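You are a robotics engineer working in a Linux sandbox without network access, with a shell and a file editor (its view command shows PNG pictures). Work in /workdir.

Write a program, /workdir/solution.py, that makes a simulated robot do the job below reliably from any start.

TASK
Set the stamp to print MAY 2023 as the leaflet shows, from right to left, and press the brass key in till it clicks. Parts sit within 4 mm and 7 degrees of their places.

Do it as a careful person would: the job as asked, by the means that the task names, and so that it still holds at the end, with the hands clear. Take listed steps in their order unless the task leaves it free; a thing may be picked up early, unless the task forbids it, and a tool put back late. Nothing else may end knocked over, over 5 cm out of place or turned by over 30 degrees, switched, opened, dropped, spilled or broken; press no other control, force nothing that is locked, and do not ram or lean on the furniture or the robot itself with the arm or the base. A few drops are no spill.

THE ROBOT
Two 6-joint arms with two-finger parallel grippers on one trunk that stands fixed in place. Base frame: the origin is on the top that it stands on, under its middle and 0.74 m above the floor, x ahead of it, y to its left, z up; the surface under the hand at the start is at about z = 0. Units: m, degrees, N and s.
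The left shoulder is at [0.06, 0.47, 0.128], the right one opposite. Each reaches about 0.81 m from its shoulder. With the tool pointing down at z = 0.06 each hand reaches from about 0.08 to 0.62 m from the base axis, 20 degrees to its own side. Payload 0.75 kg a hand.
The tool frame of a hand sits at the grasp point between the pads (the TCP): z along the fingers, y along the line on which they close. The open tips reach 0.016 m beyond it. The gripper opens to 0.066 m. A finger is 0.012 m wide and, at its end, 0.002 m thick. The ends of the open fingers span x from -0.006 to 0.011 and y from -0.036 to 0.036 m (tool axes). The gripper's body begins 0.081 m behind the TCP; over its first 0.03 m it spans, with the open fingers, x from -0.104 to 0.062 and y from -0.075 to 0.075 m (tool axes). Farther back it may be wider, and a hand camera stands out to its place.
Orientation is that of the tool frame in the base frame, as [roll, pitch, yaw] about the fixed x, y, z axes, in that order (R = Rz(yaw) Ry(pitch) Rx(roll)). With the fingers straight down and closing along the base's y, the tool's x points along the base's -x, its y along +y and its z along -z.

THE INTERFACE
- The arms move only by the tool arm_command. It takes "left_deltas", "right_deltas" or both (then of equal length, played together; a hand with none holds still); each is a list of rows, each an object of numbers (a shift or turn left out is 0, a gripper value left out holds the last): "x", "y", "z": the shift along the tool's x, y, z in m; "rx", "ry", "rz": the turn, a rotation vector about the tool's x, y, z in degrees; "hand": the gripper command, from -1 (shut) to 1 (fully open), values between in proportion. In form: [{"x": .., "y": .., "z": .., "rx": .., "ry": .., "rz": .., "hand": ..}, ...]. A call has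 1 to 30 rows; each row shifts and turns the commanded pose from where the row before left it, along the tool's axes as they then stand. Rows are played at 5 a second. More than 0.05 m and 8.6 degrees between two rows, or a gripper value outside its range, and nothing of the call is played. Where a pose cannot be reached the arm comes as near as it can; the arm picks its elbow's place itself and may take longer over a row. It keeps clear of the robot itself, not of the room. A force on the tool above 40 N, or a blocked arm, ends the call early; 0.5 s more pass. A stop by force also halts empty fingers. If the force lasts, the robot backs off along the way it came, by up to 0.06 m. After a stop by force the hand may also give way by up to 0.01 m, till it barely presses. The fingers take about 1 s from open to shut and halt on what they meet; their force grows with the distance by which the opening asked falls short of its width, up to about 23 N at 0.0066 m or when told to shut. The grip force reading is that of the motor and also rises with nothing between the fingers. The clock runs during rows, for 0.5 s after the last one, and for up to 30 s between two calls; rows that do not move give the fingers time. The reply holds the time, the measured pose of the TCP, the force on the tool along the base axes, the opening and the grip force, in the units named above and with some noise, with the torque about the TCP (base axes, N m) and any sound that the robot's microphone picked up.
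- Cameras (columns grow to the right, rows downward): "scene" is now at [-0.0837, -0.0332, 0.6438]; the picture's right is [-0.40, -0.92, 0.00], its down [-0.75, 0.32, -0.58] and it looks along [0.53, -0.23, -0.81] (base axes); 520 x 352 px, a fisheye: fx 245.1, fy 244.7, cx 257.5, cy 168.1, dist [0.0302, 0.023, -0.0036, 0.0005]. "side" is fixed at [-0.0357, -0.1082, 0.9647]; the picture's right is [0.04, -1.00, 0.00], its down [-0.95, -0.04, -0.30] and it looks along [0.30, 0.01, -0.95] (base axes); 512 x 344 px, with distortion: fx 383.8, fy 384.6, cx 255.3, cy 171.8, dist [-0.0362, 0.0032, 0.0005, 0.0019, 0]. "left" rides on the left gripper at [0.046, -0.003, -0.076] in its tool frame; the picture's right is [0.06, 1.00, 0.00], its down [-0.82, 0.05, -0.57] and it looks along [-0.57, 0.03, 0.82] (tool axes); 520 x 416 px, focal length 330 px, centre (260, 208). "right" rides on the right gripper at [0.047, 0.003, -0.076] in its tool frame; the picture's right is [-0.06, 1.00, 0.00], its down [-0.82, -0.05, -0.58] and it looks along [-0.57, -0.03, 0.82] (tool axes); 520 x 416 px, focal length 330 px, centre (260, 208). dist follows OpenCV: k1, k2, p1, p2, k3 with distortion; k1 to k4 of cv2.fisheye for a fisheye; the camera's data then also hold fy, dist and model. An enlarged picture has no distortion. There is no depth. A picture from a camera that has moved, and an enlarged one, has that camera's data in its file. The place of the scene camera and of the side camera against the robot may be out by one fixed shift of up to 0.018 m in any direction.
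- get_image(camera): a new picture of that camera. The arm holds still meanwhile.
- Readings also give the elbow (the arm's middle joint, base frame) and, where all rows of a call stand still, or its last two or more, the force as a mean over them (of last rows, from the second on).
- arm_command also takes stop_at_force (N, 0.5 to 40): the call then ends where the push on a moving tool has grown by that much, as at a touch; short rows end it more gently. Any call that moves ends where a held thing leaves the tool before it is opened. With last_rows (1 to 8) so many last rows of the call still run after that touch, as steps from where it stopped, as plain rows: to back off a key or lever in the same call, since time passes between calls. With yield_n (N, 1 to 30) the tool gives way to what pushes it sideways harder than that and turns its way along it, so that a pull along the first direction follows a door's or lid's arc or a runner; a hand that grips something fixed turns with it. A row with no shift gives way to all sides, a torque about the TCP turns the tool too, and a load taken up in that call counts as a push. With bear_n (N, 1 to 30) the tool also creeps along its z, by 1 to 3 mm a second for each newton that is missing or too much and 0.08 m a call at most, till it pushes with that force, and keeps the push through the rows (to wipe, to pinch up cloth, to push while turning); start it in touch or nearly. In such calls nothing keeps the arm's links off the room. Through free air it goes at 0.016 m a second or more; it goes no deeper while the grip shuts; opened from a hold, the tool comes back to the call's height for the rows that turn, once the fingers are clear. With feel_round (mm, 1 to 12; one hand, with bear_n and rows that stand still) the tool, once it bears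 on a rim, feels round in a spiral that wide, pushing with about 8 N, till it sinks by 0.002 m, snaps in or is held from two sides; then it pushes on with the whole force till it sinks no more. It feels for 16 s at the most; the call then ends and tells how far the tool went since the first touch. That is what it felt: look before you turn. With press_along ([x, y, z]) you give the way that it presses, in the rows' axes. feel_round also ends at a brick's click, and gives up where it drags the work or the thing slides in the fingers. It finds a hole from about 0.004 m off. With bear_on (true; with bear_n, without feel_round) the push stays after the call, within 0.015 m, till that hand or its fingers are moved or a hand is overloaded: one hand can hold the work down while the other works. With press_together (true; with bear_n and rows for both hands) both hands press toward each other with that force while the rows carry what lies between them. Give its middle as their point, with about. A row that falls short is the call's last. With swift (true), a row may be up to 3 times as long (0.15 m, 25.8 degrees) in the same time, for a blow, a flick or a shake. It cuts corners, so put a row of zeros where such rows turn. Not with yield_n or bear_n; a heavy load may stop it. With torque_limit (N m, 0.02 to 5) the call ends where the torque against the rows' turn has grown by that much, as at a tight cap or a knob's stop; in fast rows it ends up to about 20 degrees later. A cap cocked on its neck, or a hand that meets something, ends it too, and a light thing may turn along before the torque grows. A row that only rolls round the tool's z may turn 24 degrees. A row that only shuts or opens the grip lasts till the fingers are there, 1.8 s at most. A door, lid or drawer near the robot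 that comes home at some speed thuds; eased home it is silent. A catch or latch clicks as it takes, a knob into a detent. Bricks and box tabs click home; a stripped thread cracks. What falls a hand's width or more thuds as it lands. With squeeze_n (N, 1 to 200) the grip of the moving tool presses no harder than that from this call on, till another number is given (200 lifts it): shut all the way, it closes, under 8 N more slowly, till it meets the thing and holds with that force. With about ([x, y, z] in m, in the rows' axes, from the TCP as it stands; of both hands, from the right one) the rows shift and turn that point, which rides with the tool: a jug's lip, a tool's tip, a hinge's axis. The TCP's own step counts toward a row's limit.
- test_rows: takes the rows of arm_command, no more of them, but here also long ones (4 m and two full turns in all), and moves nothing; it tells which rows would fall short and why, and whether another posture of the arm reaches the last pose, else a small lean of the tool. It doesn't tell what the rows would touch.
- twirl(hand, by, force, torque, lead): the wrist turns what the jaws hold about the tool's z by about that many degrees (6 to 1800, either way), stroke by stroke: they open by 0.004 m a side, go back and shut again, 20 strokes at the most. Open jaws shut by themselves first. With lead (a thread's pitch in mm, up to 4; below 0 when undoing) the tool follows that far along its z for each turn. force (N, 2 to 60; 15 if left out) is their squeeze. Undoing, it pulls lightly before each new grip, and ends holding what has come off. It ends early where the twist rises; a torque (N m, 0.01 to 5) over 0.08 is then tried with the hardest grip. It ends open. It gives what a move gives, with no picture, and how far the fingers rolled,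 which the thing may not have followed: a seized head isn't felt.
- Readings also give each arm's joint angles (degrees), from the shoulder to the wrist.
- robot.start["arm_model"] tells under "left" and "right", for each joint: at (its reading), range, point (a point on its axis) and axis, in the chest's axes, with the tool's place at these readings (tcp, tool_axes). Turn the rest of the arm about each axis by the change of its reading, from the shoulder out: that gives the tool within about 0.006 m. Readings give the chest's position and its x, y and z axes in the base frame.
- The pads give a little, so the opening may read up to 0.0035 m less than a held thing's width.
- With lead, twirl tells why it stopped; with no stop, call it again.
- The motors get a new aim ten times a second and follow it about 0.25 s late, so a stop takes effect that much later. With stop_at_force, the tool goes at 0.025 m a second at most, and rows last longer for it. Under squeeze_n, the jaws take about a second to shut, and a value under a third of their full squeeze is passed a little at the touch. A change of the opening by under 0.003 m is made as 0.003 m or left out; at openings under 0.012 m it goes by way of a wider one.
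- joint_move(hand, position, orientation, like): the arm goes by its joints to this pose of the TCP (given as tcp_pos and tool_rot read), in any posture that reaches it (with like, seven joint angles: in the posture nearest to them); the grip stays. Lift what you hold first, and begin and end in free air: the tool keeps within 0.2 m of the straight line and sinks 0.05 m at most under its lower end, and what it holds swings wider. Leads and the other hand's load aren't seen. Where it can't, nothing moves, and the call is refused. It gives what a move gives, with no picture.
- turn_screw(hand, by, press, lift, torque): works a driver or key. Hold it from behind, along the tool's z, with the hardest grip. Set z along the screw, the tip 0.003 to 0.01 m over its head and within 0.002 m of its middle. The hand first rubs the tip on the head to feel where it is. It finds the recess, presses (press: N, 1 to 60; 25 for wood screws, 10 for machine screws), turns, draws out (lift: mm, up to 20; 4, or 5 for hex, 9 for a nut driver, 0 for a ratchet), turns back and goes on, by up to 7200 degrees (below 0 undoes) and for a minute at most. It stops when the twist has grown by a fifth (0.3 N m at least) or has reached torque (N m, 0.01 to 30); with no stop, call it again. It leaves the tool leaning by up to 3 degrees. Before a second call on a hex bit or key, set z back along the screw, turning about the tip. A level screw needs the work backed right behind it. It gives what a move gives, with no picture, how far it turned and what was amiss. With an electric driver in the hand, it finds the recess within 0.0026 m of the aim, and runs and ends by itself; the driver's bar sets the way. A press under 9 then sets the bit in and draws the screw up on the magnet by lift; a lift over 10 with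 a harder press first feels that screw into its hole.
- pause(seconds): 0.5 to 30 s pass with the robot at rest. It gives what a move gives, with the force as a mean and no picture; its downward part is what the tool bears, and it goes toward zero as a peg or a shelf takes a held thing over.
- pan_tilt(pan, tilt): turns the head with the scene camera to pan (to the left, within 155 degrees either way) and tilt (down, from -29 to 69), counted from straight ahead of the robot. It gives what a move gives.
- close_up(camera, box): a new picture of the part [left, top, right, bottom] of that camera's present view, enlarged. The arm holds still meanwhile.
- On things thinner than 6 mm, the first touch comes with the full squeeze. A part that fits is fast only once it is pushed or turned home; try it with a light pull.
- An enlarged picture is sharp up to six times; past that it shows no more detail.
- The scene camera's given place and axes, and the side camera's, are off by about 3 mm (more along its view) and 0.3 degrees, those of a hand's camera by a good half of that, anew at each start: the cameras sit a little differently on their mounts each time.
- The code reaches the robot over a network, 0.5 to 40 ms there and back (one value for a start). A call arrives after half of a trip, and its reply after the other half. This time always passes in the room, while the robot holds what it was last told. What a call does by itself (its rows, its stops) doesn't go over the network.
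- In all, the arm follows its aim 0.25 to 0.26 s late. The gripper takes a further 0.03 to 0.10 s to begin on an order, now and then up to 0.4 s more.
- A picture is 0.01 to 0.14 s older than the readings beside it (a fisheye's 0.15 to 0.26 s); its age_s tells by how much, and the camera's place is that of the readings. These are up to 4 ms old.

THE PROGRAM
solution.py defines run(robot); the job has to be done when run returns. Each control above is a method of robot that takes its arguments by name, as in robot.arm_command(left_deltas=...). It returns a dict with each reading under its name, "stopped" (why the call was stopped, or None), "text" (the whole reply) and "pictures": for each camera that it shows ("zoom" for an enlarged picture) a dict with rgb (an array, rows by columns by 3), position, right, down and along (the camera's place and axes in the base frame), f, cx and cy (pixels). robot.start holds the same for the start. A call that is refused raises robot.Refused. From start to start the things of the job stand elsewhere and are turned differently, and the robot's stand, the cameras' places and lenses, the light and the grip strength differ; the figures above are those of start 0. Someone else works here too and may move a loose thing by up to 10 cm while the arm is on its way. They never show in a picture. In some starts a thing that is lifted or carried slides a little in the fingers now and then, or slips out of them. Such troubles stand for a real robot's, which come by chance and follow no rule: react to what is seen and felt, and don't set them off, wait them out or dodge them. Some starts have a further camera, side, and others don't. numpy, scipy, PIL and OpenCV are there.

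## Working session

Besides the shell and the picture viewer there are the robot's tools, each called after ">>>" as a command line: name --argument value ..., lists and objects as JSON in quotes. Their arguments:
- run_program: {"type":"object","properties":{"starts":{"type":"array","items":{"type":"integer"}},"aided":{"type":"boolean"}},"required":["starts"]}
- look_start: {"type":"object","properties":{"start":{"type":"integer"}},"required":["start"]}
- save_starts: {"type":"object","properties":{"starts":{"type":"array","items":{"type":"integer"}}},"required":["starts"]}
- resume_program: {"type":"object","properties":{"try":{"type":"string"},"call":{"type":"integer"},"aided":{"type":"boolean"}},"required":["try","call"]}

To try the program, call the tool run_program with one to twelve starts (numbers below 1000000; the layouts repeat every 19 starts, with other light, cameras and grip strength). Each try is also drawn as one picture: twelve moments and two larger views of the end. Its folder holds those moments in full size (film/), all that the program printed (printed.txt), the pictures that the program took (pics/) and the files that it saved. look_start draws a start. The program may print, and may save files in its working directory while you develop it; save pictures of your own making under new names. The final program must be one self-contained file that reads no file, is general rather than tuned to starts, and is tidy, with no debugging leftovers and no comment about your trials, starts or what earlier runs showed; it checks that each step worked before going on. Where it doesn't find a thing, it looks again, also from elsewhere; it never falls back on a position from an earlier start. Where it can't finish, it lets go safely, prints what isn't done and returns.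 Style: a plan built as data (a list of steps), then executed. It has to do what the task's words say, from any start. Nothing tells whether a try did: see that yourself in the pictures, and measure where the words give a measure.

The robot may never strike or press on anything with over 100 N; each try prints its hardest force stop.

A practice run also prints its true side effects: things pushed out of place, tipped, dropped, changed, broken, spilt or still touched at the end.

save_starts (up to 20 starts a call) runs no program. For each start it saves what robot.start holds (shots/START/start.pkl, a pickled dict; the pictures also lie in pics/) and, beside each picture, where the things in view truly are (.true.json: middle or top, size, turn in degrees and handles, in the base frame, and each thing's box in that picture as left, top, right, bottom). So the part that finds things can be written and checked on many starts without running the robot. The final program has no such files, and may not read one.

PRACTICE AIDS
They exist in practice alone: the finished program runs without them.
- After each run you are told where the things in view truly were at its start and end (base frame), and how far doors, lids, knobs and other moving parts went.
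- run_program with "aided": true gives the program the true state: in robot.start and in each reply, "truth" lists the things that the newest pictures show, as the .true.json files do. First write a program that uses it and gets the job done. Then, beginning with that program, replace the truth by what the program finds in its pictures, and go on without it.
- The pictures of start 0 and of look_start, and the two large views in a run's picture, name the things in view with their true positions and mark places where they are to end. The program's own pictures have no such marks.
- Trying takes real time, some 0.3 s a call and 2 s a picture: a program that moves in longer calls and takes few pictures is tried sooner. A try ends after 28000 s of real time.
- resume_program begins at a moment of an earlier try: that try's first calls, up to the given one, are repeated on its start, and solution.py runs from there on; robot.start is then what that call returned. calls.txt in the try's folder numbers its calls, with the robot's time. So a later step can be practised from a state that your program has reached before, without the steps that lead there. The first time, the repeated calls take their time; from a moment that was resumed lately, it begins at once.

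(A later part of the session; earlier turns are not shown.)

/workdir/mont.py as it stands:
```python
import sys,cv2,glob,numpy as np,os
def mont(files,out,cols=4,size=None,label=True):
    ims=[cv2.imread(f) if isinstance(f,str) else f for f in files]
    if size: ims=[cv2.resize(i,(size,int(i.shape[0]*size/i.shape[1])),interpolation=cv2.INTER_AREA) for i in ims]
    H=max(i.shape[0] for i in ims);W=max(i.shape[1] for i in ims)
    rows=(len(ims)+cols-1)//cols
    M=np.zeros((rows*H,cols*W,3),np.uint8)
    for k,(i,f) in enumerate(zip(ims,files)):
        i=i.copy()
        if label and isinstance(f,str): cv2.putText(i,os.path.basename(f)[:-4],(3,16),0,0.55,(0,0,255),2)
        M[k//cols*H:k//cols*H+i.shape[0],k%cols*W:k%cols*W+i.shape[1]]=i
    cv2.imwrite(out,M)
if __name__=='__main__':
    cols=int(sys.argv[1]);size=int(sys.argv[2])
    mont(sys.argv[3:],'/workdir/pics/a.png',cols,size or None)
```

View /workdir/pics/a.png

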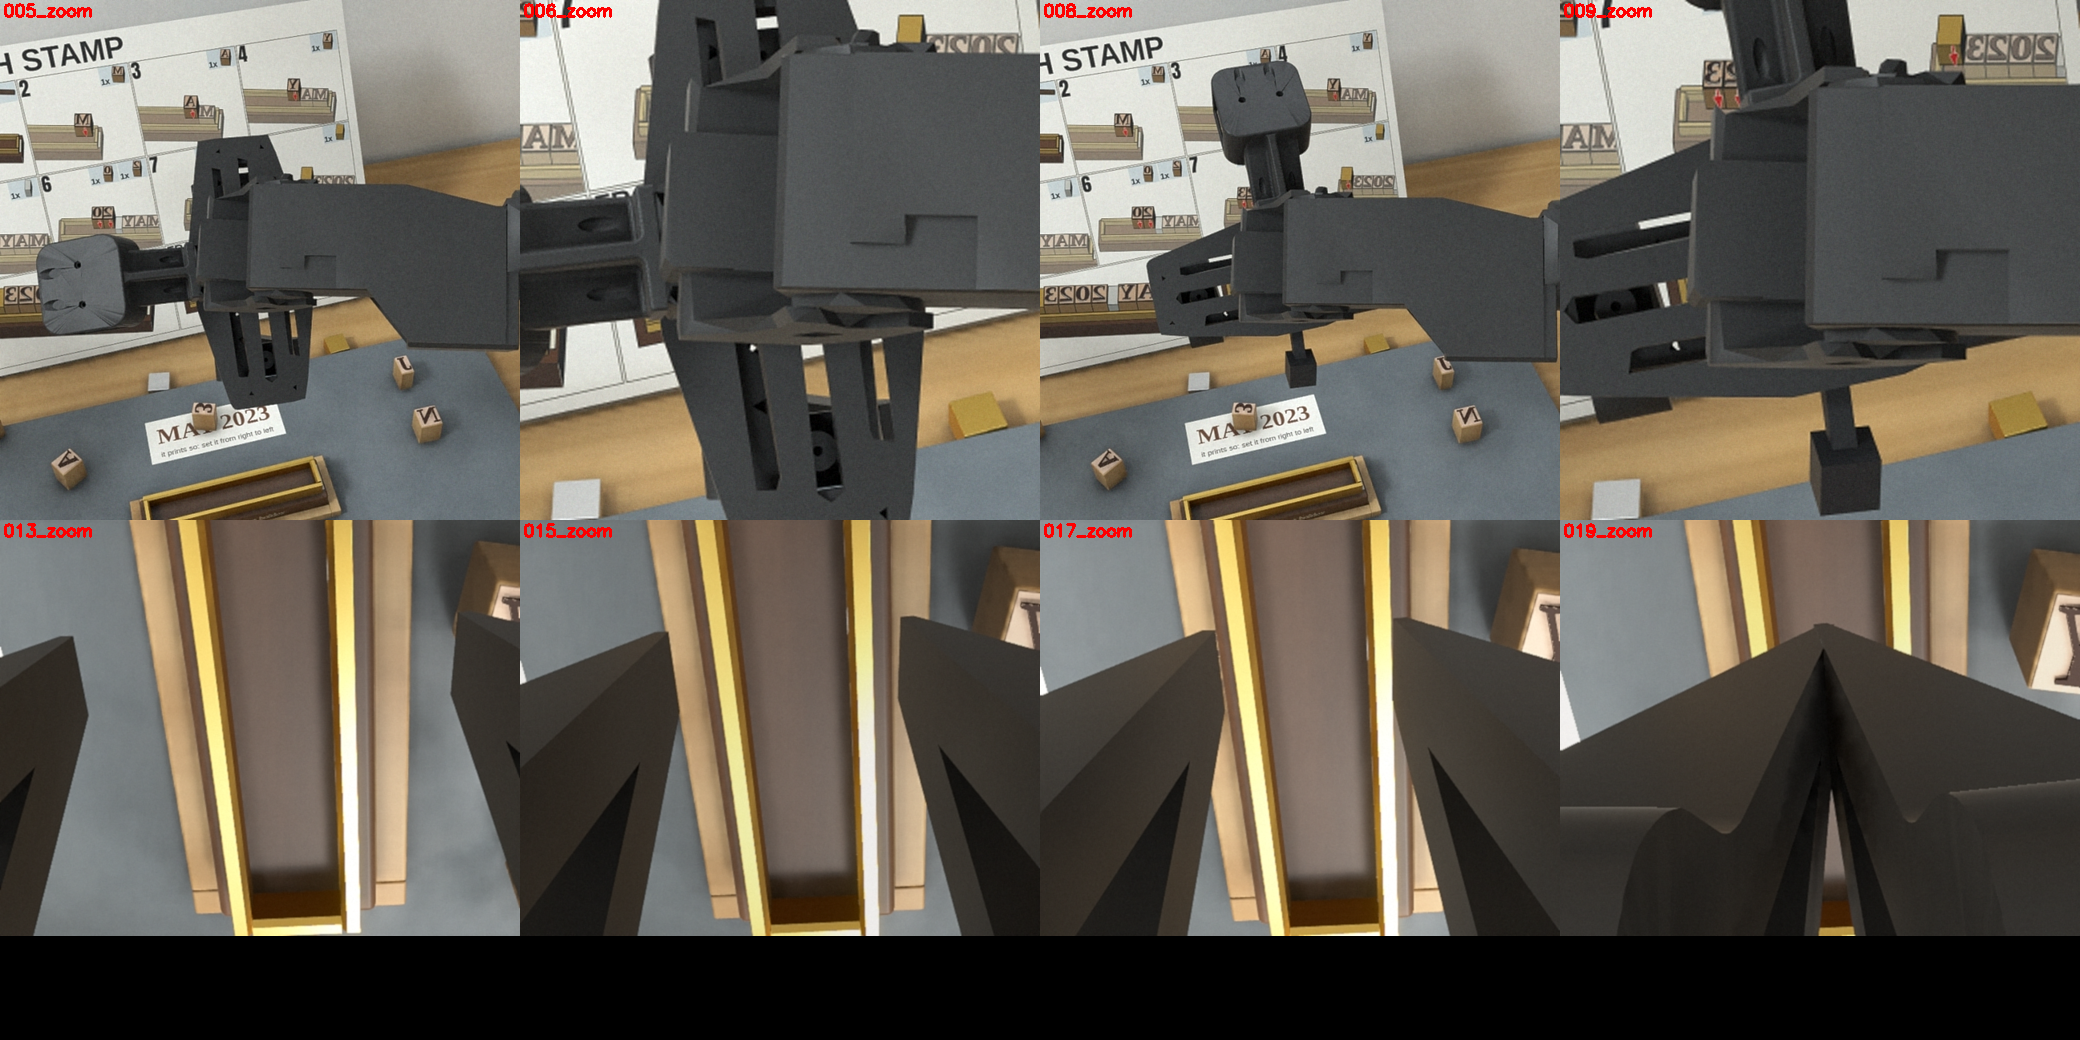

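```bash
mkdir -p /workdir/dev; cd /workdir; cat > dev/util.py <<'E'
import json,cv2,numpy as np,glob,os,sys
from scipy.spatial.transform import Rotation as Rot
sys.path.insert(0,'/workdir')
from mont import mont
def load(path):
    d=json.load(open(path[:-4]+'.json'))
    d={k:(np.array(v,float) if isinstance(v,list) else v) for k,v in d.items()}
    d['rgb']=cv2.imread(path)[:,:,::-1].copy()
    return d
def camRt(p):
    R=np.array([p['right'],p['down'],p['along']]).T
    u,_,v=np.linalg.svd(R)
    return u@v,np.array(p['position'])
def proj(p,R,t,X):
    c=(np.asarray(X)-t)@R
    return c[...,:2]/c[...,2:]*p['f']+[p['cx'],p['cy']]
def rect(hx,hy,z,c=(0,0)):
    P=np.array([[-hx,-hy,z],[hx,-hy,z],[hx,hy,z],[-hx,hy,z]],float);P[:,:2]+=c
    return [(P[i],P[(i+1)%4]) for i in range(4)]
def draw(im,p,R,t,segs,col=(0,255,0),s=1):
    for a,b in segs:
        X=a+np.linspace(0,1,40)[:,None]*(b-a)
        c=(X-t)@R
        X=X[c[:,2]>0.02]
        if len(X)<2: continue
        uv=(proj(p,R,t,X)+0.5)*s-0.5
        uv=np.clip(uv,-5000,5000)
        cv2.polylines(im,[np.round(uv*16).astype(np.int32)],False,col,1,cv2.LINE_AA,4)
E
cat > dev/t1.py <<'E'
from util import *
ims=[]
c=np.array([0.3,-0.075])
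segs=rect(.11,.27,.014,c+[.03,0])+rect(.019,.075,.035,c)+rect(.0135,.0695,.045,c)+rect(.0105,.0665,.045,c)
for f in ['003_start0/pics/005_right','003_start0/pics/011_right','003_start0/pics/017_right','003_start0/pics/022_right','003_start0/pics/039_right','002_start0/pics/010_zoom']:
    p=load('/workdir/runs/'+f+'.png');R,t=camRt(p);im=p['rgb'][:,:,::-1].copy();draw(im,p,R,t,segs);ims.append(im)
mont(ims,'/workdir/pics/a.png',3)
E
cd dev; python3 t1.py
```

```text
(no output)
```

View /workdir/pics/a.png

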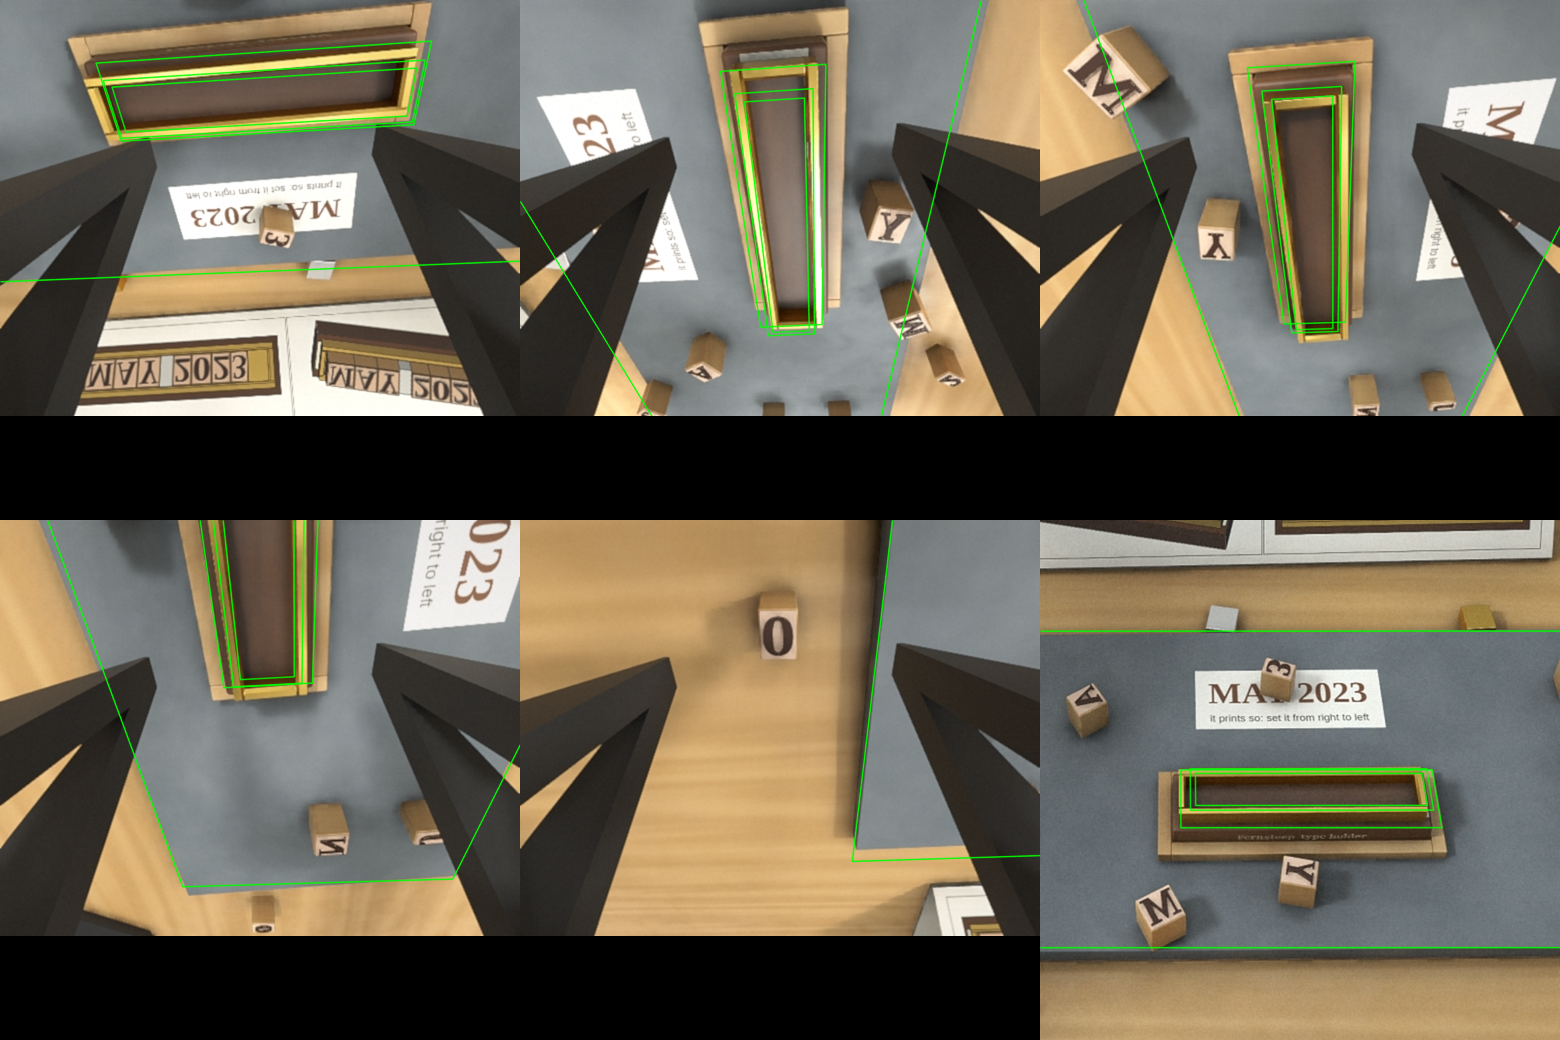

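```bash
cd /workdir; cat > dev/kin.py <<'E'
import numpy as np, cv2, pickle
from scipy.spatial.transform import Rotation as Rot
def pose(p, R=None):
    T = np.eye(4); T[:3, 3] = p
    if R is not None: T[:3, :3] = R
    return T
def rotv(v): return cv2.Rodrigues(np.asarray(v, float))[0]
def logv(R): return Rot.from_matrix(R).as_rotvec()
def euler(e): return Rot.from_euler('xyz', e, degrees=True).as_matrix()
class Chain:
    def __init__(s, start, side):
        m = start['arm_model'][side]
        k = [i for i, a in enumerate(m['axis']) if np.linalg.norm(a) > 0.5]
        s.k = k
        s.at = np.radians(m['at'])[k]
        s.pt = np.array(m['point'])[k] + start['chest position']
        s.ax = np.array(m['axis'])[k]; s.ax /= np.linalg.norm(s.ax, axis=1)[:, None]
        s.T0 = pose(np.array(m['tcp']) + start['chest position'], Rot.from_matrix(np.array(m['tool_axes']).T).as_matrix())
    def fk(s, q):
        R, t = np.eye(3), np.zeros(3); P = []; A = []
        for p, a, d in zip(s.pt, s.ax, q - s.at):
            P.append(R @ p + t); A.append(R @ a)
            r = rotv(a * d); t = R @ (p - r @ p) + t; R = R @ r
        T = pose(t, R) @ s.T0; A = np.array(A); P = np.array(P)
        return T, np.vstack([np.cross(A, T[:3, 3] - P).T, A.T]), P
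    def ik(s, T, q):
        for _ in range(30):
            F, J, _ = s.fk(q)
            e = np.r_[T[:3, 3] - F[:3, 3], logv(T[:3, :3] @ F[:3, :3].T)]
            if np.abs(e).max() < 1e-6: break
            q = q + np.clip(np.linalg.solve(J.T @ J + 1e-7 * np.eye(6), J.T @ e), -.4, .4)
        return q
def read(r, h): return pose(r[h + '_tcp_pos'], euler(r[h + '_tool_rot']))
def jm(robot, h, T):
    return robot.joint_move(hand=h, position=[float(x) for x in T[:3, 3]], orientation=[float(x) for x in Rot.from_matrix(T[:3, :3]).as_euler('xyz', degrees=True)])
def delta(A, B):
    D = np.linalg.inv(A) @ B
    return dict(zip(('x', 'y', 'z', 'rx', 'ry', 'rz'), map(float, np.r_[D[:3, 3], np.degrees(logv(D[:3, :3]))])))
E
cat > dev/e1.py <<'E'
def run(robot):
    h='right';ch=Chain(robot.start,h);log=[]
    robot.joint_move(hand='left',position=[0.3,0.42,0.25],orientation=[180,0,180])
    for T in (pose([0.3,-0.06,0.12],euler([180,0,-90])),pose([0.2,-0.3,0.1],euler([180,0,-90]))):
        r=jm(robot,h,T)
        q=lambda r: ch.ik(read(r,h),np.radians(r[h+'_joint angles'])[ch.k])
        qc=ch.ik(T,q(r)); log.append((r['t'],qc.copy(),q(r),r))
        for rep in range(3):
            r=robot.pause(seconds=0.5); log.append((r['t'],qc.copy(),q(r),r))
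        for d in [1.5,0,0,0,-3,0,0,0,3,0,0,0]+[-0.2]*10+[0,0]+[0.2]*10+[0,0]:
            if d:
                qn=qc+np.radians(d); Tn=ch.fk(qn)[0]
                r=robot.arm_command(right_deltas=[delta(T,Tn)]); T=Tn; qc=qn
            else: r=robot.pause(seconds=0.5)
            log.append((r['t'],qc.copy(),q(r),r))
    pickle.dump(log,open('log.pkl','wb'))
E
cat dev/kin.py dev/e1.py > solution.py
```

```text
(no output)
```

>>> run_program --starts '[0,21]' --aided true

```text
start 0: the program crashed; ended at 10 s after 10 calls; force stops 0; side effects: none; picture: runs/005_start0/film.png
truly, at the start (base frame, m): letter m block middle [0.233, 0.006, 0.027], turned -63.0 degrees; letter a block middle [0.369, 0.053, 0.027], turned 33.0 degrees; letter y block middle [0.253, -0.071, 0.027], turned 169.0 degrees; blank spacer middle [0.456, -0.035, 0.005], turned -33.0 degrees; figure two block middle [0.428, 0.118, 0.027], turned -134.0 degrees; figure zero block middle [0.279, -0.386, 0.013], turned -94.0 degrees; figure two block middle [0.186, 0.097, 0.013], turned 53.0 degrees; figure three block middle [0.391, -0.068, 0.027], turned 161.0 degrees; locking key middle [0.451, -0.21, 0.007], turned -179.0 degrees; figure four block middle [0.33, 0.16, 0.027], turned -92.0 degrees; letter n block middle [0.33, -0.255, 0.027], turned -91.0 degrees; letter j block middle [0.39, -0.255, 0.027], turned -89.0 degrees; letter u block middle [0.27, 0.16, 0.027], turned -88.0 degrees; type holder middle [0.3, -0.075, 0.03], turned -90.0 degrees; typesetting slate middle [0.33, -0.075, 0.011], turned -90.0 degrees; stamp leaflet middle [0.605, -0.064, 0.133], turned -89.0 degrees
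truly, at the end (base frame, m): letter m block middle [0.233, 0.006, 0.027], turned -63.0 degrees; letter a block middle [0.369, 0.053, 0.027], turned 33.0 degrees; letter y block middle [0.253, -0.071, 0.027], turned 169.0 degrees; blank spacer middle [0.456, -0.035, 0.005], turned -33.0 degrees; figure two block middle [0.428, 0.118, 0.027], turned -134.0 degrees; figure zero block middle [0.279, -0.386, 0.013], turned -94.0 degrees; figure two block middle [0.186, 0.097, 0.013], turned 53.0 degrees; figure three block middle [0.391, -0.068, 0.027], turned 161.0 degrees; locking key middle [0.451, -0.21, 0.007], turned -179.0 degrees; type holder middle [0.3, -0.075, 0.03], turned -90.0 degrees; typesetting slate middle [0.33, -0.075, 0.011], turned -90.0 degrees; letter n block middle [0.33, -0.255, 0.027], turned -91.0 degrees; letter u block middle [0.27, 0.16, 0.027], turned -88.0 degrees; figure four block middle [0.33, 0.16, 0.027], turned -92.0 degrees; letter j block middle [0.39, -0.255, 0.027], turned -89.0 degrees; red ink pad lid middle [0.175, 0.597, 0.008], turned -73.0 degrees
Traceback (most recent call last):
  File "solution.py", line 51, in run
    r=robot.arm_command(right_deltas=[delta(T,Tn)]); T=Tn; qc=qn
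Refused: row 1 steps farther than a row can; nothing moved

start 21: the program crashed; ended at 10 s after 10 calls; force stops 0; side effects: none; picture: runs/005_start21/film.png
truly, at the start (base frame, m): letter m block middle [0.365, -0.089, 0.027], turned -43.0 degrees; letter a block middle [0.19, 0.231, 0.009], turned -80.0 degrees; letter y block middle [0.398, -0.051, 0.027], turned -171.0 degrees; blank spacer middle [0.266, 0.262, 0.005], turned 177.0 degrees; figure two block middle [0.189, -0.126, 0.013], turned 41.0 degrees; figure zero block middle [0.433, 0.027, 0.027], turned 161.0 degrees; figure two block middle [0.254, -0.117, 0.027], turned -75.0 degrees; figure three block middle [0.222, -0.188, 0.027], turned 67.0 degrees; locking key middle [0.308, -0.126, 0.021], turned -61.0 degrees; type holder middle [0.3, -0.025, 0.03], turned -90.0 degrees; typesetting slate middle [0.33, -0.025, 0.011], turned -90.0 degrees; letter u block middle [0.27, 0.21, 0.027], turned -88.0 degrees; figure four block middle [0.33, 0.21, 0.027], turned -92.0 degrees; letter n block middle [0.33, -0.205, 0.027], turned -91.0 degrees; letter j block middle [0.39, -0.205, 0.027], turned -89.0 degrees; stamp leaflet middle [0.598, 0.011, 0.133], turned -91.0 degrees
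truly, at the end (base frame, m): letter m block middle [0.365, -0.089, 0.027], turned -43.0 degrees; letter a block middle [0.19, 0.231, 0.009], turned -80.0 degrees; letter y block middle [0.398, -0.051, 0.027], turned -171.0 degrees; blank spacer middle [0.266, 0.262, 0.005], turned 177.0 degrees; figure two block middle [0.189, -0.126, 0.013], turned 41.0 degrees; figure zero block middle [0.433, 0.027, 0.027], turned 161.0 degrees; figure two block middle [0.254, -0.117, 0.027], turned -75.0 degrees; figure three block middle [0.222, -0.188, 0.027], turned 67.0 degrees; locking key middle [0.308, -0.126, 0.021], turned -61.0 degrees; type holder middle [0.3, -0.025, 0.03], turned -90.0 degrees; typesetting slate middle [0.33, -0.025, 0.011], turned -90.0 degrees; letter n block middle [0.33, -0.205, 0.027], turned -91.0 degrees; letter j block middle [0.39, -0.205, 0.027], turned -89.0 degrees; letter u block middle [0.27, 0.21, 0.027], turned -88.0 degrees; figure four block middle [0.33, 0.21, 0.027], turned -92.0 degrees; stamp leaflet middle [0.598, 0.011, 0.133], turned -91.0 degrees
Traceback (most recent call last):
  File "solution.py", line 51, in run
    r=robot.arm_command(right_deltas=[delta(T,Tn)]); T=Tn; qc=qn
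Refused: row 1 steps farther than a row can; nothing moved
```

```bash
cd /workdir; python3 - <<'E'
s=open('dev/e1.py').read()
s=s.replace("r=robot.arm_command(right_deltas=[delta(T,Tn)]); T=Tn; qc=qn","Tm=ch.fk((qc+qn)/2)[0]; r=robot.arm_command(right_deltas=[delta(T,Tm),delta(Tm,Tn)]); T=Tn; qc=qn")
open('dev/e1.py','w').write(s)
E
cat dev/kin.py dev/e1.py > solution.py
```

```text
(no output)
```

>>> run_program --starts '[21]'

```text
start 21: the program ran to its end; ended at 80 s after 81 calls; force stops 0; side effects: none; picture: runs/006_start21/film.png
truly, at the start (base frame, m): letter m block middle [0.365, -0.089, 0.027], turned -43.0 degrees; letter a block middle [0.19, 0.231, 0.009], turned -80.0 degrees; letter y block middle [0.398, -0.051, 0.027], turned -171.0 degrees; blank spacer middle [0.266, 0.262, 0.005], turned 177.0 degrees; figure two block middle [0.189, -0.126, 0.013], turned 41.0 degrees; figure zero block middle [0.433, 0.027, 0.027], turned 161.0 degrees; figure two block middle [0.254, -0.117, 0.027], turned -75.0 degrees; figure three block middle [0.222, -0.188, 0.027], turned 67.0 degrees; locking key middle [0.308, -0.126, 0.021], turned -61.0 degrees; type holder middle [0.3, -0.025, 0.03], turned -90.0 degrees; typesetting slate middle [0.33, -0.025, 0.011], turned -90.0 degrees; letter u block middle [0.27, 0.21, 0.027], turned -88.0 degrees; figure four block middle [0.33, 0.21, 0.027], turned -92.0 degrees; letter n block middle [0.33, -0.205, 0.027], turned -91.0 degrees; letter j block middle [0.39, -0.205, 0.027], turned -89.0 degrees; stamp leaflet middle [0.598, 0.011, 0.133], turned -91.0 degrees
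truly, at the end (base frame, m): letter m block middle [0.365, -0.089, 0.027], turned -43.0 degrees; letter a block middle [0.19, 0.231, 0.009], turned -80.0 degrees; letter y block middle [0.398, -0.051, 0.027], turned -171.0 degrees; blank spacer middle [0.266, 0.262, 0.005], turned 177.0 degrees; figure two block middle [0.189, -0.126, 0.013], turned 41.0 degrees; figure zero block middle [0.433, 0.027, 0.027], turned 161.0 degrees; figure two block middle [0.254, -0.117, 0.027], turned -75.0 degrees; figure three block middle [0.222, -0.188, 0.027], turned 67.0 degrees; locking key middle [0.308, -0.126, 0.021], turned -61.0 degrees; letter n block middle [0.33, -0.205, 0.027], turned -91.0 degrees; letter j block middle [0.39, -0.205, 0.027], turned -89.0 degrees; figure four block middle [0.33, 0.21, 0.027], turned -92.0 degrees; type holder middle [0.3, -0.025, 0.03], turned -90.0 degrees; letter u block middle [0.27, 0.21, 0.027], turned -88.0 degrees; typesetting slate middle [0.33, -0.025, 0.011], turned -90.0 degrees; red ink pad lid middle [0.175, 0.647, 0.008], turned -73.0 degrees
```

```bash
cd /workdir; python3 - <<'E'
import pickle,numpy as np,glob
np.set_printoptions(precision=2,suppress=True,linewidth=150,floatmode='fixed')
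log=pickle.load(open(sorted(glob.glob('runs/*/log.pkl'))[-1],'rb'))
for i,(t,qc,q,r) in enumerate(log):
    if i<44 or 40<=i<56: print('%5.1f'%t,np.degrees(qc-log[0 if i<40 else 40][1])[0].round(1),np.degrees(q-qc), r['right_contact_force'])
print(np.degrees(q),r['right_joint angles'])
E
```

```text
  3.8 0.0 [-0.21  0.15  0.04  0.06  0.31  0.38] [0.3, -0.1, 3.7]
  4.8 0.0 [-0.05  0.27  0.08 -0.13  0.26  0.27] [-0.1, -1.5, 2.6]
  5.8 0.0 [-0.03  0.34  0.01 -0.18  0.35  0.30] [-0.6, -0.7, 3.1]
  6.8 0.0 [-0.02  0.35  0.07 -0.18  0.29  0.31] [-0.4, -1.7, 3.5]
  7.7 1.5 [-0.20  0.33 -0.40 -0.36 -0.03 -0.13] [1.7, 0.8, 2.5]
  8.7 1.5 [-0.15  0.32 -0.29 -0.40 -0.05 -0.08] [-0.1, 1.4, 1.9]
  9.7 1.5 [-0.14  0.37 -0.25 -0.36 -0.01 -0.07] [0.2, -0.3, 2.6]
 10.7 1.5 [-0.13  0.33 -0.13 -0.37 -0.09 -0.16] [0.7, -0.4, 1.3]
 11.6 -1.5 [0.26 2.33 0.84 0.11 0.49 0.23] [0.1, 1.0, -3.5]
 12.6 -1.5 [0.22 2.27 0.72 0.05 0.39 0.11] [-0.4, 1.6, -3.6]
 13.6 -1.5 [0.23 2.21 0.73 0.02 0.31 0.12] [-0.9, 1.3, -3.9]
 14.6 -1.5 [ 0.23  2.13  0.68 -0.02  0.29  0.13] [1.2, 0.8, -3.5]
 15.7 1.5 [-0.11  0.33 -0.40  0.02 -0.09 -0.02] [-0.2, -1.5, 2.4]
 16.7 1.5 [ 0.08  0.46 -0.32 -0.08  0.11  0.11] [-0.7, -3.1, 0.9]
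 17.7 1.5 [ 0.11  0.50 -0.35 -0.13  0.19  0.14] [-1.8, -3.7, 0.8]
 18.7 1.5 [ 0.08  0.53 -0.38 -0.04  0.23  0.10] [-0.8, -4.0, 0.6]
 19.6 1.3 [0.26 0.74 0.00 0.03 0.06 0.30] [1.3, 4.1, 3.6]
 20.5 1.1 [0.06 0.98 0.12 0.12 0.26 0.22] [1.0, 2.3, -0.3]
 21.5 0.9 [ 0.03  1.12  0.70  0.01 -0.37  0.22] [0.8, 2.9, -0.4]
 22.4 0.7 [-0.02  1.34  0.70  0.23  0.15  0.18] [-3.2, -3.7, -1.4]
 23.4 0.5 [ 0.00  1.53  0.64  0.27  0.23 -0.19] [-2.0, -4.5, -2.8]
 24.2 0.3 [ 0.06  1.77  0.72  0.11  0.30 -0.07] [-1.0, -1.4, -2.9]
 25.1 0.1 [ 0.10  1.95  0.87  0.27  0.22 -0.03] [-0.7, -0.9, -2.9]
 26.1 -0.1 [ 0.20  2.10  0.81 -0.04  0.20  0.15] [-1.9, -2.3, -4.0]
 27.0 -0.3 [ 0.10  2.32  0.70  0.12 -0.25  0.15] [1.5, 2.9, -2.2]
 27.9 -0.5 [ 0.06  2.45  0.81  0.33 -0.11  0.21] [-0.6, -1.2, -5.2]
 28.9 -0.5 [0.05 2.49 0.66 0.33 0.00 0.20] [-1.1, -0.8, -4.1]
 29.9 -0.5 [ 0.05  2.39  0.72  0.30 -0.10  0.20] [-0.9, 0.5, -4.4]
 30.8 -0.3 [-0.21  2.16  0.64  0.15 -0.48 -0.07] [7.4, 12.5, 0.9]
 31.7 -0.1 [-0.11  2.02  0.37 -0.15 -0.49  0.05] [4.0, 6.3, -0.3]
 32.6 0.1 [-0.15  1.77  0.24  0.01 -0.50 -0.06] [3.0, 4.5, -0.9]
 33.5 0.3 [-0.23  1.52  0.36  0.01 -0.52 -0.27] [5.0, 6.8, 1.0]
 34.4 0.5 [-0.23  1.30  0.25 -0.03 -0.46 -0.40] [0.3, 1.0, -0.6]
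 35.3 0.7 [-0.29  1.10  0.08 -0.03 -0.24 -0.58] [-0.5, -0.9, -0.1]
 36.2 0.9 [-0.20  0.91 -0.08 -0.15 -0.36 -0.11] [2.9, 2.7, 2.2]
 37.1 1.1 [-0.07  0.70  0.16 -0.32 -0.41 -0.07] [2.3, 2.8, 2.1]
 38.0 1.3 [-0.25  0.55  0.01  0.01 -0.19 -0.23] [0.9, 1.5, 1.4]
 38.9 1.5 [-0.15  0.35  0.29 -0.19 -0.43 -0.21] [2.1, 2.8, 1.7]
 39.9 1.5 [-0.11  0.37  0.34 -0.24 -0.41 -0.16] [1.7, 2.7, 1.7]
 40.9 1.5 [-0.11  0.34  0.45 -0.24 -0.49 -0.16] [0.7, 1.7, 2.2]
 42.8 0.0 [ 0.16  1.35 -0.18  0.06  0.18 -0.06] [4.5, 6.7, 0.6]
 43.8 0.0 [ 0.16  1.25 -0.04  0.06  0.14 -0.06] [5.3, 7.6, 1.2]
 44.8 0.0 [ 0.15  1.20  0.06  0.06  0.08 -0.07] [3.8, 5.9, -0.1]
 45.8 0.0 [0.13 1.20 0.09 0.07 0.06 0.01] [3.8, 6.3, 0.9]
 46.7 1.5 [-0.16 -0.18 -0.30 -0.17 -0.18 -0.18] [1.5, 0.4, 3.3]
 47.7 1.5 [ 0.04 -0.06 -0.24 -0.21 -0.14 -0.06] [1.2, -0.8, 3.7]
 48.7 1.5 [ 0.05 -0.09 -0.16 -0.21 -0.18 -0.06] [-0.2, 0.1, 2.3]
 49.7 1.5 [-0.00 -0.07 -0.14 -0.13 -0.17 -0.14] [0.7, -0.4, 1.7]
 50.6 -1.5 [0.18 1.46 0.57 0.34 0.63 0.20] [-0.4, 1.4, -5.6]
 51.6 -1.5 [0.24 1.37 0.46 0.24 0.62 0.30] [-0.2, 1.7, -3.6]
 52.6 -1.5 [0.31 1.36 0.41 0.15 0.62 0.40] [0.1, 1.8, -3.8]
 53.6 -1.5 [0.09 1.37 0.38 0.23 0.56 0.16] [-0.3, 1.5, -4.0]
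 54.5 1.5 [ 0.08 -0.27 -0.02 -0.19 -0.65  0.05] [0.6, 0.4, 2.7]
 55.5 1.5 [ 0.20 -0.08  0.06 -0.12 -0.50  0.15] [1.4, 0.3, 3.1]
 56.5 1.5 [ 0.20 -0.12  0.14 -0.12 -0.54  0.15] [1.0, 0.7, 2.7]
 57.5 1.5 [ 0.14 -0.11  0.17 -0.04 -0.53  0.06] [0.4, 0.2, 1.7]
[ 52.06 -19.39 137.85   1.36  65.84 -38.22] [52.1, -19.4, 0.0, 137.9, 1.4, 65.8, -38.2]
```

```bash
cd /workdir; cat > dev/e1.py <<'E'
def run(robot):
    h='right';ch=Chain(robot.start,h);log=[]
    T=pose([0.3,-0.06,0.14],euler([180,0,-90]))
    r=jm(robot,h,T)
    q=lambda r: ch.ik(read(r,h),np.radians(r[h+'_joint angles'])[ch.k])
    def note(tag):
        qc=ch.ik(T,q(r)); log.append((tag,r['t'],qc,q(r),T.copy(),read(r,h),r['right_contact_force']))
    note('jm')
    for k in range(6):
        r=robot.pause(seconds=2); note('p')
    for rep in range(3):
        for dz,n in ((-0.03,3),(-0.003,1),(-0.003,1),(-0.003,1),(0,1),(0,1),(0.039,3)):
            Tn=T.copy();Tn[2,3]+=dz/n
            r=robot.arm_command(right_deltas=[delta(T,Tn)]*n+[{}]*2); T[2,3]+=dz; note('dz%s'%dz)
    for rep in range(2):
        T[2,3]=0.14; r=jm(robot,h,T); note('jm')
        for z in (0.11,0.107,0.104,0.101,0.101):
            T[2,3]=z; r=jm(robot,h,T); r=robot.pause(seconds=0.5); note('jm%s'%z)
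    pickle.dump(log,open('log.pkl','wb'))
E
cat dev/kin.py dev/e1.py > solution.py
```

```text
(no output)
```

>>> run_program --starts '[21]'

```text
start 21: the program crashed; ended at 0 s after 1 calls; force stops 0; side effects: none; picture: runs/007_start21/film.png
truly, at the start (base frame, m): letter m block middle [0.365, -0.089, 0.027], turned -43.0 degrees; letter a block middle [0.19, 0.231, 0.009], turned -80.0 degrees; letter y block middle [0.398, -0.051, 0.027], turned -171.0 degrees; blank spacer middle [0.266, 0.262, 0.005], turned 177.0 degrees; figure two block middle [0.189, -0.126, 0.013], turned 41.0 degrees; figure zero block middle [0.433, 0.027, 0.027], turned 161.0 degrees; figure two block middle [0.254, -0.117, 0.027], turned -75.0 degrees; figure three block middle [0.222, -0.188, 0.027], turned 67.0 degrees; locking key middle [0.308, -0.126, 0.021], turned -61.0 degrees; type holder middle [0.3, -0.025, 0.03], turned -90.0 degrees; typesetting slate middle [0.33, -0.025, 0.011], turned -90.0 degrees; letter u block middle [0.27, 0.21, 0.027], turned -88.0 degrees; figure four block middle [0.33, 0.21, 0.027], turned -92.0 degrees; letter n block middle [0.33, -0.205, 0.027], turned -91.0 degrees; letter j block middle [0.39, -0.205, 0.027], turned -89.0 degrees; stamp leaflet middle [0.598, 0.011, 0.133], turned -91.0 degrees
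truly, at the end (base frame, m): letter m block middle [0.365, -0.089, 0.027], turned -43.0 degrees; letter a block middle [0.19, 0.231, 0.009], turned -80.0 degrees; letter y block middle [0.398, -0.051, 0.027], turned -171.0 degrees; blank spacer middle [0.266, 0.262, 0.005], turned 177.0 degrees; figure two block middle [0.189, -0.126, 0.013], turned 41.0 degrees; figure zero block middle [0.433, 0.027, 0.027], turned 161.0 degrees; figure two block middle [0.254, -0.117, 0.027], turned -75.0 degrees; figure three block middle [0.222, -0.188, 0.027], turned 67.0 degrees; locking key middle [0.308, -0.126, 0.021], turned -61.0 degrees; type holder middle [0.3, -0.025, 0.03], turned -90.0 degrees; typesetting slate middle [0.33, -0.025, 0.011], turned -90.0 degrees; letter u block middle [0.27, 0.21, 0.027], turned -88.0 degrees; figure four block middle [0.33, 0.21, 0.027], turned -92.0 degrees; letter n block middle [0.33, -0.205, 0.027], turned -91.0 degrees; letter j block middle [0.39, -0.205, 0.027], turned -89.0 degrees; stamp leaflet middle [0.598, 0.011, 0.133], turned -91.0 degrees
Traceback (most recent call last):
  File "solution.py", line 42, in run
    r=jm(robot,h,T)
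  File "solution.py", line 35, in jm
    return robot.joint_move(hand=h, position=[float(x) for x in T[:3, 3]], orientation=[float(x) for x in Rot.from_matrix(T[:3, :3]).as_euler('xyz', degrees=True)])
           ~~~~~~~~~~~~~~~~^^^^^^^^^^^^^^^^^^^^^^^^^^^^^^^^^^^^^^^^^^^^^^^^^^^^^^^^^^^^^^^^^^^^^^^^^^^^^^^^^^^^^^^^^^^^^^^^^^^^^^^^^^^^^^^^^^^^^^^^^^^^^^^^^^^^^^^^^
Refused: it found no way there; nothing moved
```

```bash
cd /workdir; python3 - <<'E'
import pickle,numpy as np,glob
np.set_printoptions(precision=2,suppress=True,linewidth=150,floatmode='fixed')
log=pickle.load(open(sorted(glob.glob('runs/*/log.pkl'))[-1],'rb'))
for tag,t,qc,q,T,M,F in log:
    print('%-9s%5.1f'%(tag,t),np.degrees(q-qc),((M-T)[:3,3]*1000).round(1), F)
E
```

```text
Traceback (most recent call last):
  File "<stdin>", line 4, in <module>
ValueError: not enough values to unpack (expected 7, got 4)
```

```bash
cd /workdir; sed -i "s/^    T=pose(\[0.3,-0.06,0.14\]/    robot.joint_move(hand='left',position=[0.3,0.42,0.25],orientation=[180,0,180])\n&/" dev/e1.py; cat dev/kin.py dev/e1.py > solution.py
```

```text
(no output)
```

>>> run_program --starts '[21]' --aided true

```text
start 21: the program ran to its end; ended at 63 s after 51 calls; force stops 0; side effects: none; picture: runs/008_start21/film.png
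truly, at the start (base frame, m): letter m block middle [0.365, -0.089, 0.027], turned -43.0 degrees; letter a block middle [0.19, 0.231, 0.009], turned -80.0 degrees; letter y block middle [0.398, -0.051, 0.027], turned -171.0 degrees; blank spacer middle [0.266, 0.262, 0.005], turned 177.0 degrees; figure two block middle [0.189, -0.126, 0.013], turned 41.0 degrees; figure zero block middle [0.433, 0.027, 0.027], turned 161.0 degrees; figure two block middle [0.254, -0.117, 0.027], turned -75.0 degrees; figure three block middle [0.222, -0.188, 0.027], turned 67.0 degrees; locking key middle [0.308, -0.126, 0.021], turned -61.0 degrees; type holder middle [0.3, -0.025, 0.03], turned -90.0 degrees; typesetting slate middle [0.33, -0.025, 0.011], turned -90.0 degrees; letter u block middle [0.27, 0.21, 0.027], turned -88.0 degrees; figure four block middle [0.33, 0.21, 0.027], turned -92.0 degrees; letter n block middle [0.33, -0.205, 0.027], turned -91.0 degrees; letter j block middle [0.39, -0.205, 0.027], turned -89.0 degrees; stamp leaflet middle [0.598, 0.011, 0.133], turned -91.0 degrees
truly, at the end (base frame, m): letter m block middle [0.365, -0.089, 0.027], turned -43.0 degrees; letter a block middle [0.19, 0.231, 0.009], turned -80.0 degrees; letter y block middle [0.398, -0.051, 0.027], turned -171.0 degrees; blank spacer middle [0.266, 0.262, 0.005], turned 177.0 degrees; figure two block middle [0.189, -0.126, 0.013], turned 41.0 degrees; figure zero block middle [0.433, 0.027, 0.027], turned 161.0 degrees; figure two block middle [0.254, -0.117, 0.027], turned -75.0 degrees; figure three block middle [0.222, -0.188, 0.027], turned 67.0 degrees; locking key middle [0.308, -0.126, 0.021], turned -61.0 degrees; type holder middle [0.3, -0.025, 0.03],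 turned -90.0 degrees; typesetting slate middle [0.33, -0.025, 0.011], turned -90.0 degrees; letter n block middle [0.33, -0.205, 0.027], turned -91.0 degrees; letter j block middle [0.39, -0.205, 0.027], turned -89.0 degrees; figure four block middle [0.33, 0.21, 0.027], turned -92.0 degrees; letter u block middle [0.27, 0.21, 0.027], turned -88.0 degrees; stamp leaflet middle [0.598, 0.011, 0.133], turned -91.0 degrees
```

```bash
cd /workdir; python3 - <<'E'
import pickle,numpy as np,glob
np.set_printoptions(precision=2,suppress=True,linewidth=150,floatmode='fixed')
log=pickle.load(open(sorted(glob.glob('runs/*/log.pkl'))[-1],'rb'))
for tag,t,qc,q,T,M,F in log:
    print('%-9s%5.1f'%(tag,t),np.degrees(q-qc),((M-T)[:3,3]*1000).round(1), F)
E
```

```text
jm         3.8 [-0.26  0.26 -0.17  0.20  0.37  0.22] [ 1.00 -1.20 -1.30] [1.2, 1.2, 4.2]
p          6.2 [-0.23  0.26  0.18  0.20  0.02  0.04] [ 0.70 -1.30 -3.10] [1.0, 0.7, 3.2]
p          8.8 [-0.24  0.36  0.18  0.23  0.06  0.03] [ 0.60 -1.40 -3.90] [-0.5, 0.3, 2.7]
p         11.3 [-0.19  0.35  0.28  0.18  0.05  0.08] [ 0.20 -1.60 -4.40] [0.1, 0.1, 1.8]
p         13.8 [-0.18  0.36  0.37  0.18 -0.05  0.09] [ 0.10 -1.60 -4.90] [0.8, -1.0, 1.8]
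p         16.3 [-0.19  0.49  0.26  0.22  0.07  0.08] [ 0.10 -1.50 -5.40] [-0.1, -0.9, 1.6]
p         18.8 [-0.18  0.49  0.33  0.22 -0.01  0.09] [ 0.00 -1.50 -5.80] [-0.8, -1.1, 1.1]
dz-0.03   20.3 [-0.21  0.29 -0.28  0.25  0.36  0.04] [ 0.70 -0.50 -1.00] [1.1, 2.5, 4.3]
dz-0.003  21.4 [-0.19  0.12  0.04  0.25  0.21 -0.04] [ 0.10 -1.20 -1.20] [1.2, 2.6, 3.5]
dz-0.003  22.5 [-0.17  0.16  0.01  0.25  0.20 -0.03] [ 0.10 -1.00 -1.40] [2.0, 2.5, 3.7]
dz-0.003  23.6 [-0.19  0.25 -0.06  0.25  0.19 -0.05] [ 0.40 -0.80 -1.70] [0.7, 1.8, 4.9]
dz0       24.7 [-0.20  0.22  0.05  0.25  0.10 -0.05] [ 0.30 -1.00 -2.10] [1.5, 0.9, 3.3]
dz0       25.8 [-0.16  0.32  0.01  0.20  0.13 -0.00] [ 0.20 -0.90 -2.70] [0.0, 0.3, 3.2]
dz0.039   27.3 [-0.17  1.72  0.70  0.22 -0.21  0.02] [ -0.50  -2.20 -17.80] [-1.2, -4.2, -5.3]
dz-0.03   28.8 [-0.18  0.71 -0.59  0.27  0.61 -0.04] [ 0.70  0.00 -2.90] [1.9, 3.5, 3.5]
dz-0.003  29.9 [-0.17  0.56 -0.01  0.22  0.27 -0.02] [ 0.00 -1.30 -4.60] [2.4, 4.2, 4.1]
dz-0.003  31.0 [-0.17  0.43  0.09  0.27  0.22 -0.03] [-0.30 -1.40 -4.00] [2.0, 0.5, 3.1]
dz-0.003  32.1 [-0.12  0.30  0.02  0.20  0.14  0.03] [-0.10 -0.80 -2.60] [1.1, 1.4, 4.3]
dz0       33.2 [-0.15  0.33  0.06  0.29  0.13 -0.02] [-0.20 -0.90 -3.00] [1.4, 2.3, 3.4]
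dz0       34.3 [-0.11  0.38  0.02  0.24  0.20  0.03] [-0.40 -0.90 -3.20] [1.6, 1.5, 4.5]
dz0.039   35.8 [-0.16  1.87  0.81  0.28 -0.20 -0.07] [ -1.10  -2.50 -19.60] [-1.7, -3.6, -4.0]
dz-0.03   37.4 [-0.14  0.76 -0.05  0.20  0.34 -0.08] [-0.20 -1.30 -6.00] [3.7, 4.0, 2.9]
dz-0.003  38.5 [-0.15  0.59  0.12  0.17  0.20  0.02] [-0.20 -1.60 -5.50] [2.5, 3.6, 3.3]
dz-0.003  39.5 [-0.11  0.54 -0.21  0.13  0.44 -0.04] [ 0.00 -0.90 -3.40] [1.3, 0.9, 2.9]
dz-0.003  40.7 [-0.10  0.37 -0.15  0.15  0.33 -0.04] [ 0.00 -0.70 -2.30] [2.1, 1.7, 3.4]
dz0       41.8 [-0.08  0.42 -0.16  0.10  0.37  0.00] [-0.10 -0.80 -2.70] [1.7, 1.6, 3.6]
dz0       42.9 [-0.13  0.43 -0.07  0.18  0.33 -0.07] [-0.10 -1.10 -3.20] [1.4, 1.4, 3.4]
dz0.039   44.4 [-0.07  1.89  1.14  0.10 -0.43  0.04] [ -1.50  -3.00 -21.50] [-1.5, -2.7, -3.4]
jm        45.1 [-0.09  1.86  0.87  0.11 -0.34  0.01] [ -0.90  -2.30 -19.80] [-2.3, -4.5, -5.6]
jm0.11    46.9 [-0.06  0.86 -0.06  0.07  0.28  0.03] [-0.30 -1.00 -6.80] [2.6, 3.9, 4.0]
jm0.107   48.6 [-0.09  0.71  0.03  0.12  0.26 -0.01] [-0.40 -1.30 -6.00] [1.9, 3.7, 3.1]
jm0.104   50.3 [-0.08  0.61 -0.21  0.13  0.37 -0.01] [-0.10 -0.60 -4.00] [1.7, 1.0, 3.3]
jm0.101   52.0 [-0.06  0.44 -0.15  0.10  0.34  0.02] [-0.20 -0.70 -2.90] [2.0, 2.4, 2.6]
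jm0.101   53.8 [-0.07  0.57 -0.19  0.13  0.40  0.01] [-0.30 -0.70 -3.70] [1.2, 0.7, 3.8]
jm        54.6 [-0.02  1.97  0.82  0.07 -0.32  0.09] [ -1.20  -2.00 -20.50] [-2.4, -3.5, -4.3]
jm0.11    56.4 [-0.04  0.91 -0.05  0.15  0.27  0.03] [-0.70 -0.80 -7.30] [1.5, 3.7, 3.4]
jm0.107   58.1 [-0.03  0.78  0.02  0.07  0.27  0.06] [-0.70 -1.20 -6.60] [3.0, 3.6, 2.5]
jm0.104   59.9 [-0.03  0.65 -0.07  0.08  0.28  0.05] [-0.50 -0.80 -5.00] [2.0, 2.2, 4.4]
jm0.101   61.6 [-0.03  0.57 -0.09  0.08  0.37  0.05] [-0.60 -1.00 -4.30] [2.3, 3.1, 3.2]
jm0.101   63.3 [-0.04  0.54  0.08  0.08  0.23  0.04] [-0.70 -1.30 -4.90] [1.5, 1.9, 2.9]
```

```bash
cd /workdir; cat > dev/e2.py <<'E'
def fish(pic,p):
    d=np.array(p)-pic['position']
    x=np.array([d@pic['right'],d@pic['down'],d@pic['along']])
    if 'model' not in pic: return x[:2]/x[2]*pic['f']+[pic['cx'],pic['cy']]
    th=np.arctan2(np.hypot(*x[:2]),x[2]);k=pic['dist'];td=th*(1+k[0]*th**2+k[1]*th**4+k[2]*th**6+k[3]*th**8)
    return np.array([pic['cx'],pic['cy']])+pic['f']*td*x[:2]/np.hypot(*x[:2])
def run(robot):
    D=[];last={}
    def keep(tag,r,**k):
        D.append(dict(tag=tag,pic=list(r['pictures'].values())[0],read={a:b for a,b in last.items() if a not in('pictures','text','truth')},r={a:b for a,b in r.items() if a not in('pictures','text','truth')},**k))
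    def go(h,p,yaw,R=None):
        r=jm(robot,h,pose(p,euler([180,0,yaw]) if R is None else R)); last.update(r); return r
    for h,s in (('left',1),('right',-1)):
        go(h,[0.28,0.44*s,0.27],180)
    robot.pan_tilt(pan=0,tilt=60)
    r=robot.get_image(camera='scene'); keep('scene',r); sc=r['pictures']['scene']
    T=r['truth'] if isinstance(r['truth'],list) else r['truth']['things']
    T={(t['name'],i):t for i,t in enumerate(T)}
    S=np.array([t for t in T.values() if 'slate' in t['name']][0]['centre']); H=S-[0.03,0,0]
    for dx in (0.095,-0.095):
        for dy in (0.27,0.09,-0.09,-0.27):
            u,v=fish(sc,[S[0]+dx,S[1]+dy,0.014]); w=42
            keep('tile',robot.close_up(camera='scene',box=[int(u-w),int(v-w),int(u+w),int(v+w)]))
    def shot(h,tag,p=None,half=60,**k):
        last.update(robot.pause(seconds=1))
        r=robot.get_image(camera=h); keep(tag,r,hand=h,**k)
        if p is not None:
            u,v=fish(r['pictures'][h],p); u=np.clip(u,half*1.25,520-half*1.25);v=np.clip(v,half,416-half)
            keep(tag+'_zoom',robot.close_up(camera=h,box=[int(u-half*1.25),int(v-half),int(u+half*1.25),int(v+half)]),hand=h,**k)
    for p,yaw in (([H[0],H[1]-0.06,0.16],-90),([H[0],H[1]-0.06,0.085],-90),([H[0],H[1]-0.06,0.13],-90),([H[0],H[1]+0.05,0.085],-90),([H[0]-0.02,H[1],0.13],180)):
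        try: go('right',p,yaw)
        except robot.Refused as e: print(e); continue
        shot('right','holder')
    for h,s in (('right',-1),('left',1)):
        for t in sorted(T.values(),key=lambda t:t['centre'][1]):
            n=t['name']
            if not ('block' in n or 'key' in n or 'spacer' in n) or 'pad' in n: continue
            if any(x in n for x in (' j ',' u ',' n ','four')): continue
            c=np.array(t['centre'])
            if (c[1]>0.03)!=(h=='left'): continue
            out=np.degrees(np.arctan2(c[1]-0.47*s,c[0]-0.06))
            yaws=sorted([t['yaw']+90*k for k in range(4)],key=lambda y:abs((y+180-out+180)%360-180)+(300 if c[0]>S[0]+0.07 and np.cos(np.radians(y+180))>0.5 else 0))
            for y in yaws:
                try: go(h,[c[0],c[1],0.15],y); go(h,[c[0],c[1],0.10],y)
                except robot.Refused as e: print(n,y,e); continue
                shot(h,'part',c,thing=t); go(h,[c[0],c[1],0.16],y); break
        go(h,[0.28,0.44*s,0.27],180)
    for d in D: d['pic']['rgb']=cv2.imencode('.png',d['pic']['rgb'])[1]
    pickle.dump(dict(D=D,truth=list(T.values()),start={k:v for k,v in robot.start.items() if k!='pictures'}),open('data.pkl','wb'))
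E
cat dev/kin.py dev/e2.py > solution.py; df -h /workdir | tail -1
```

```text
/dev/vda        252G  1.5G   80G   2% /
```

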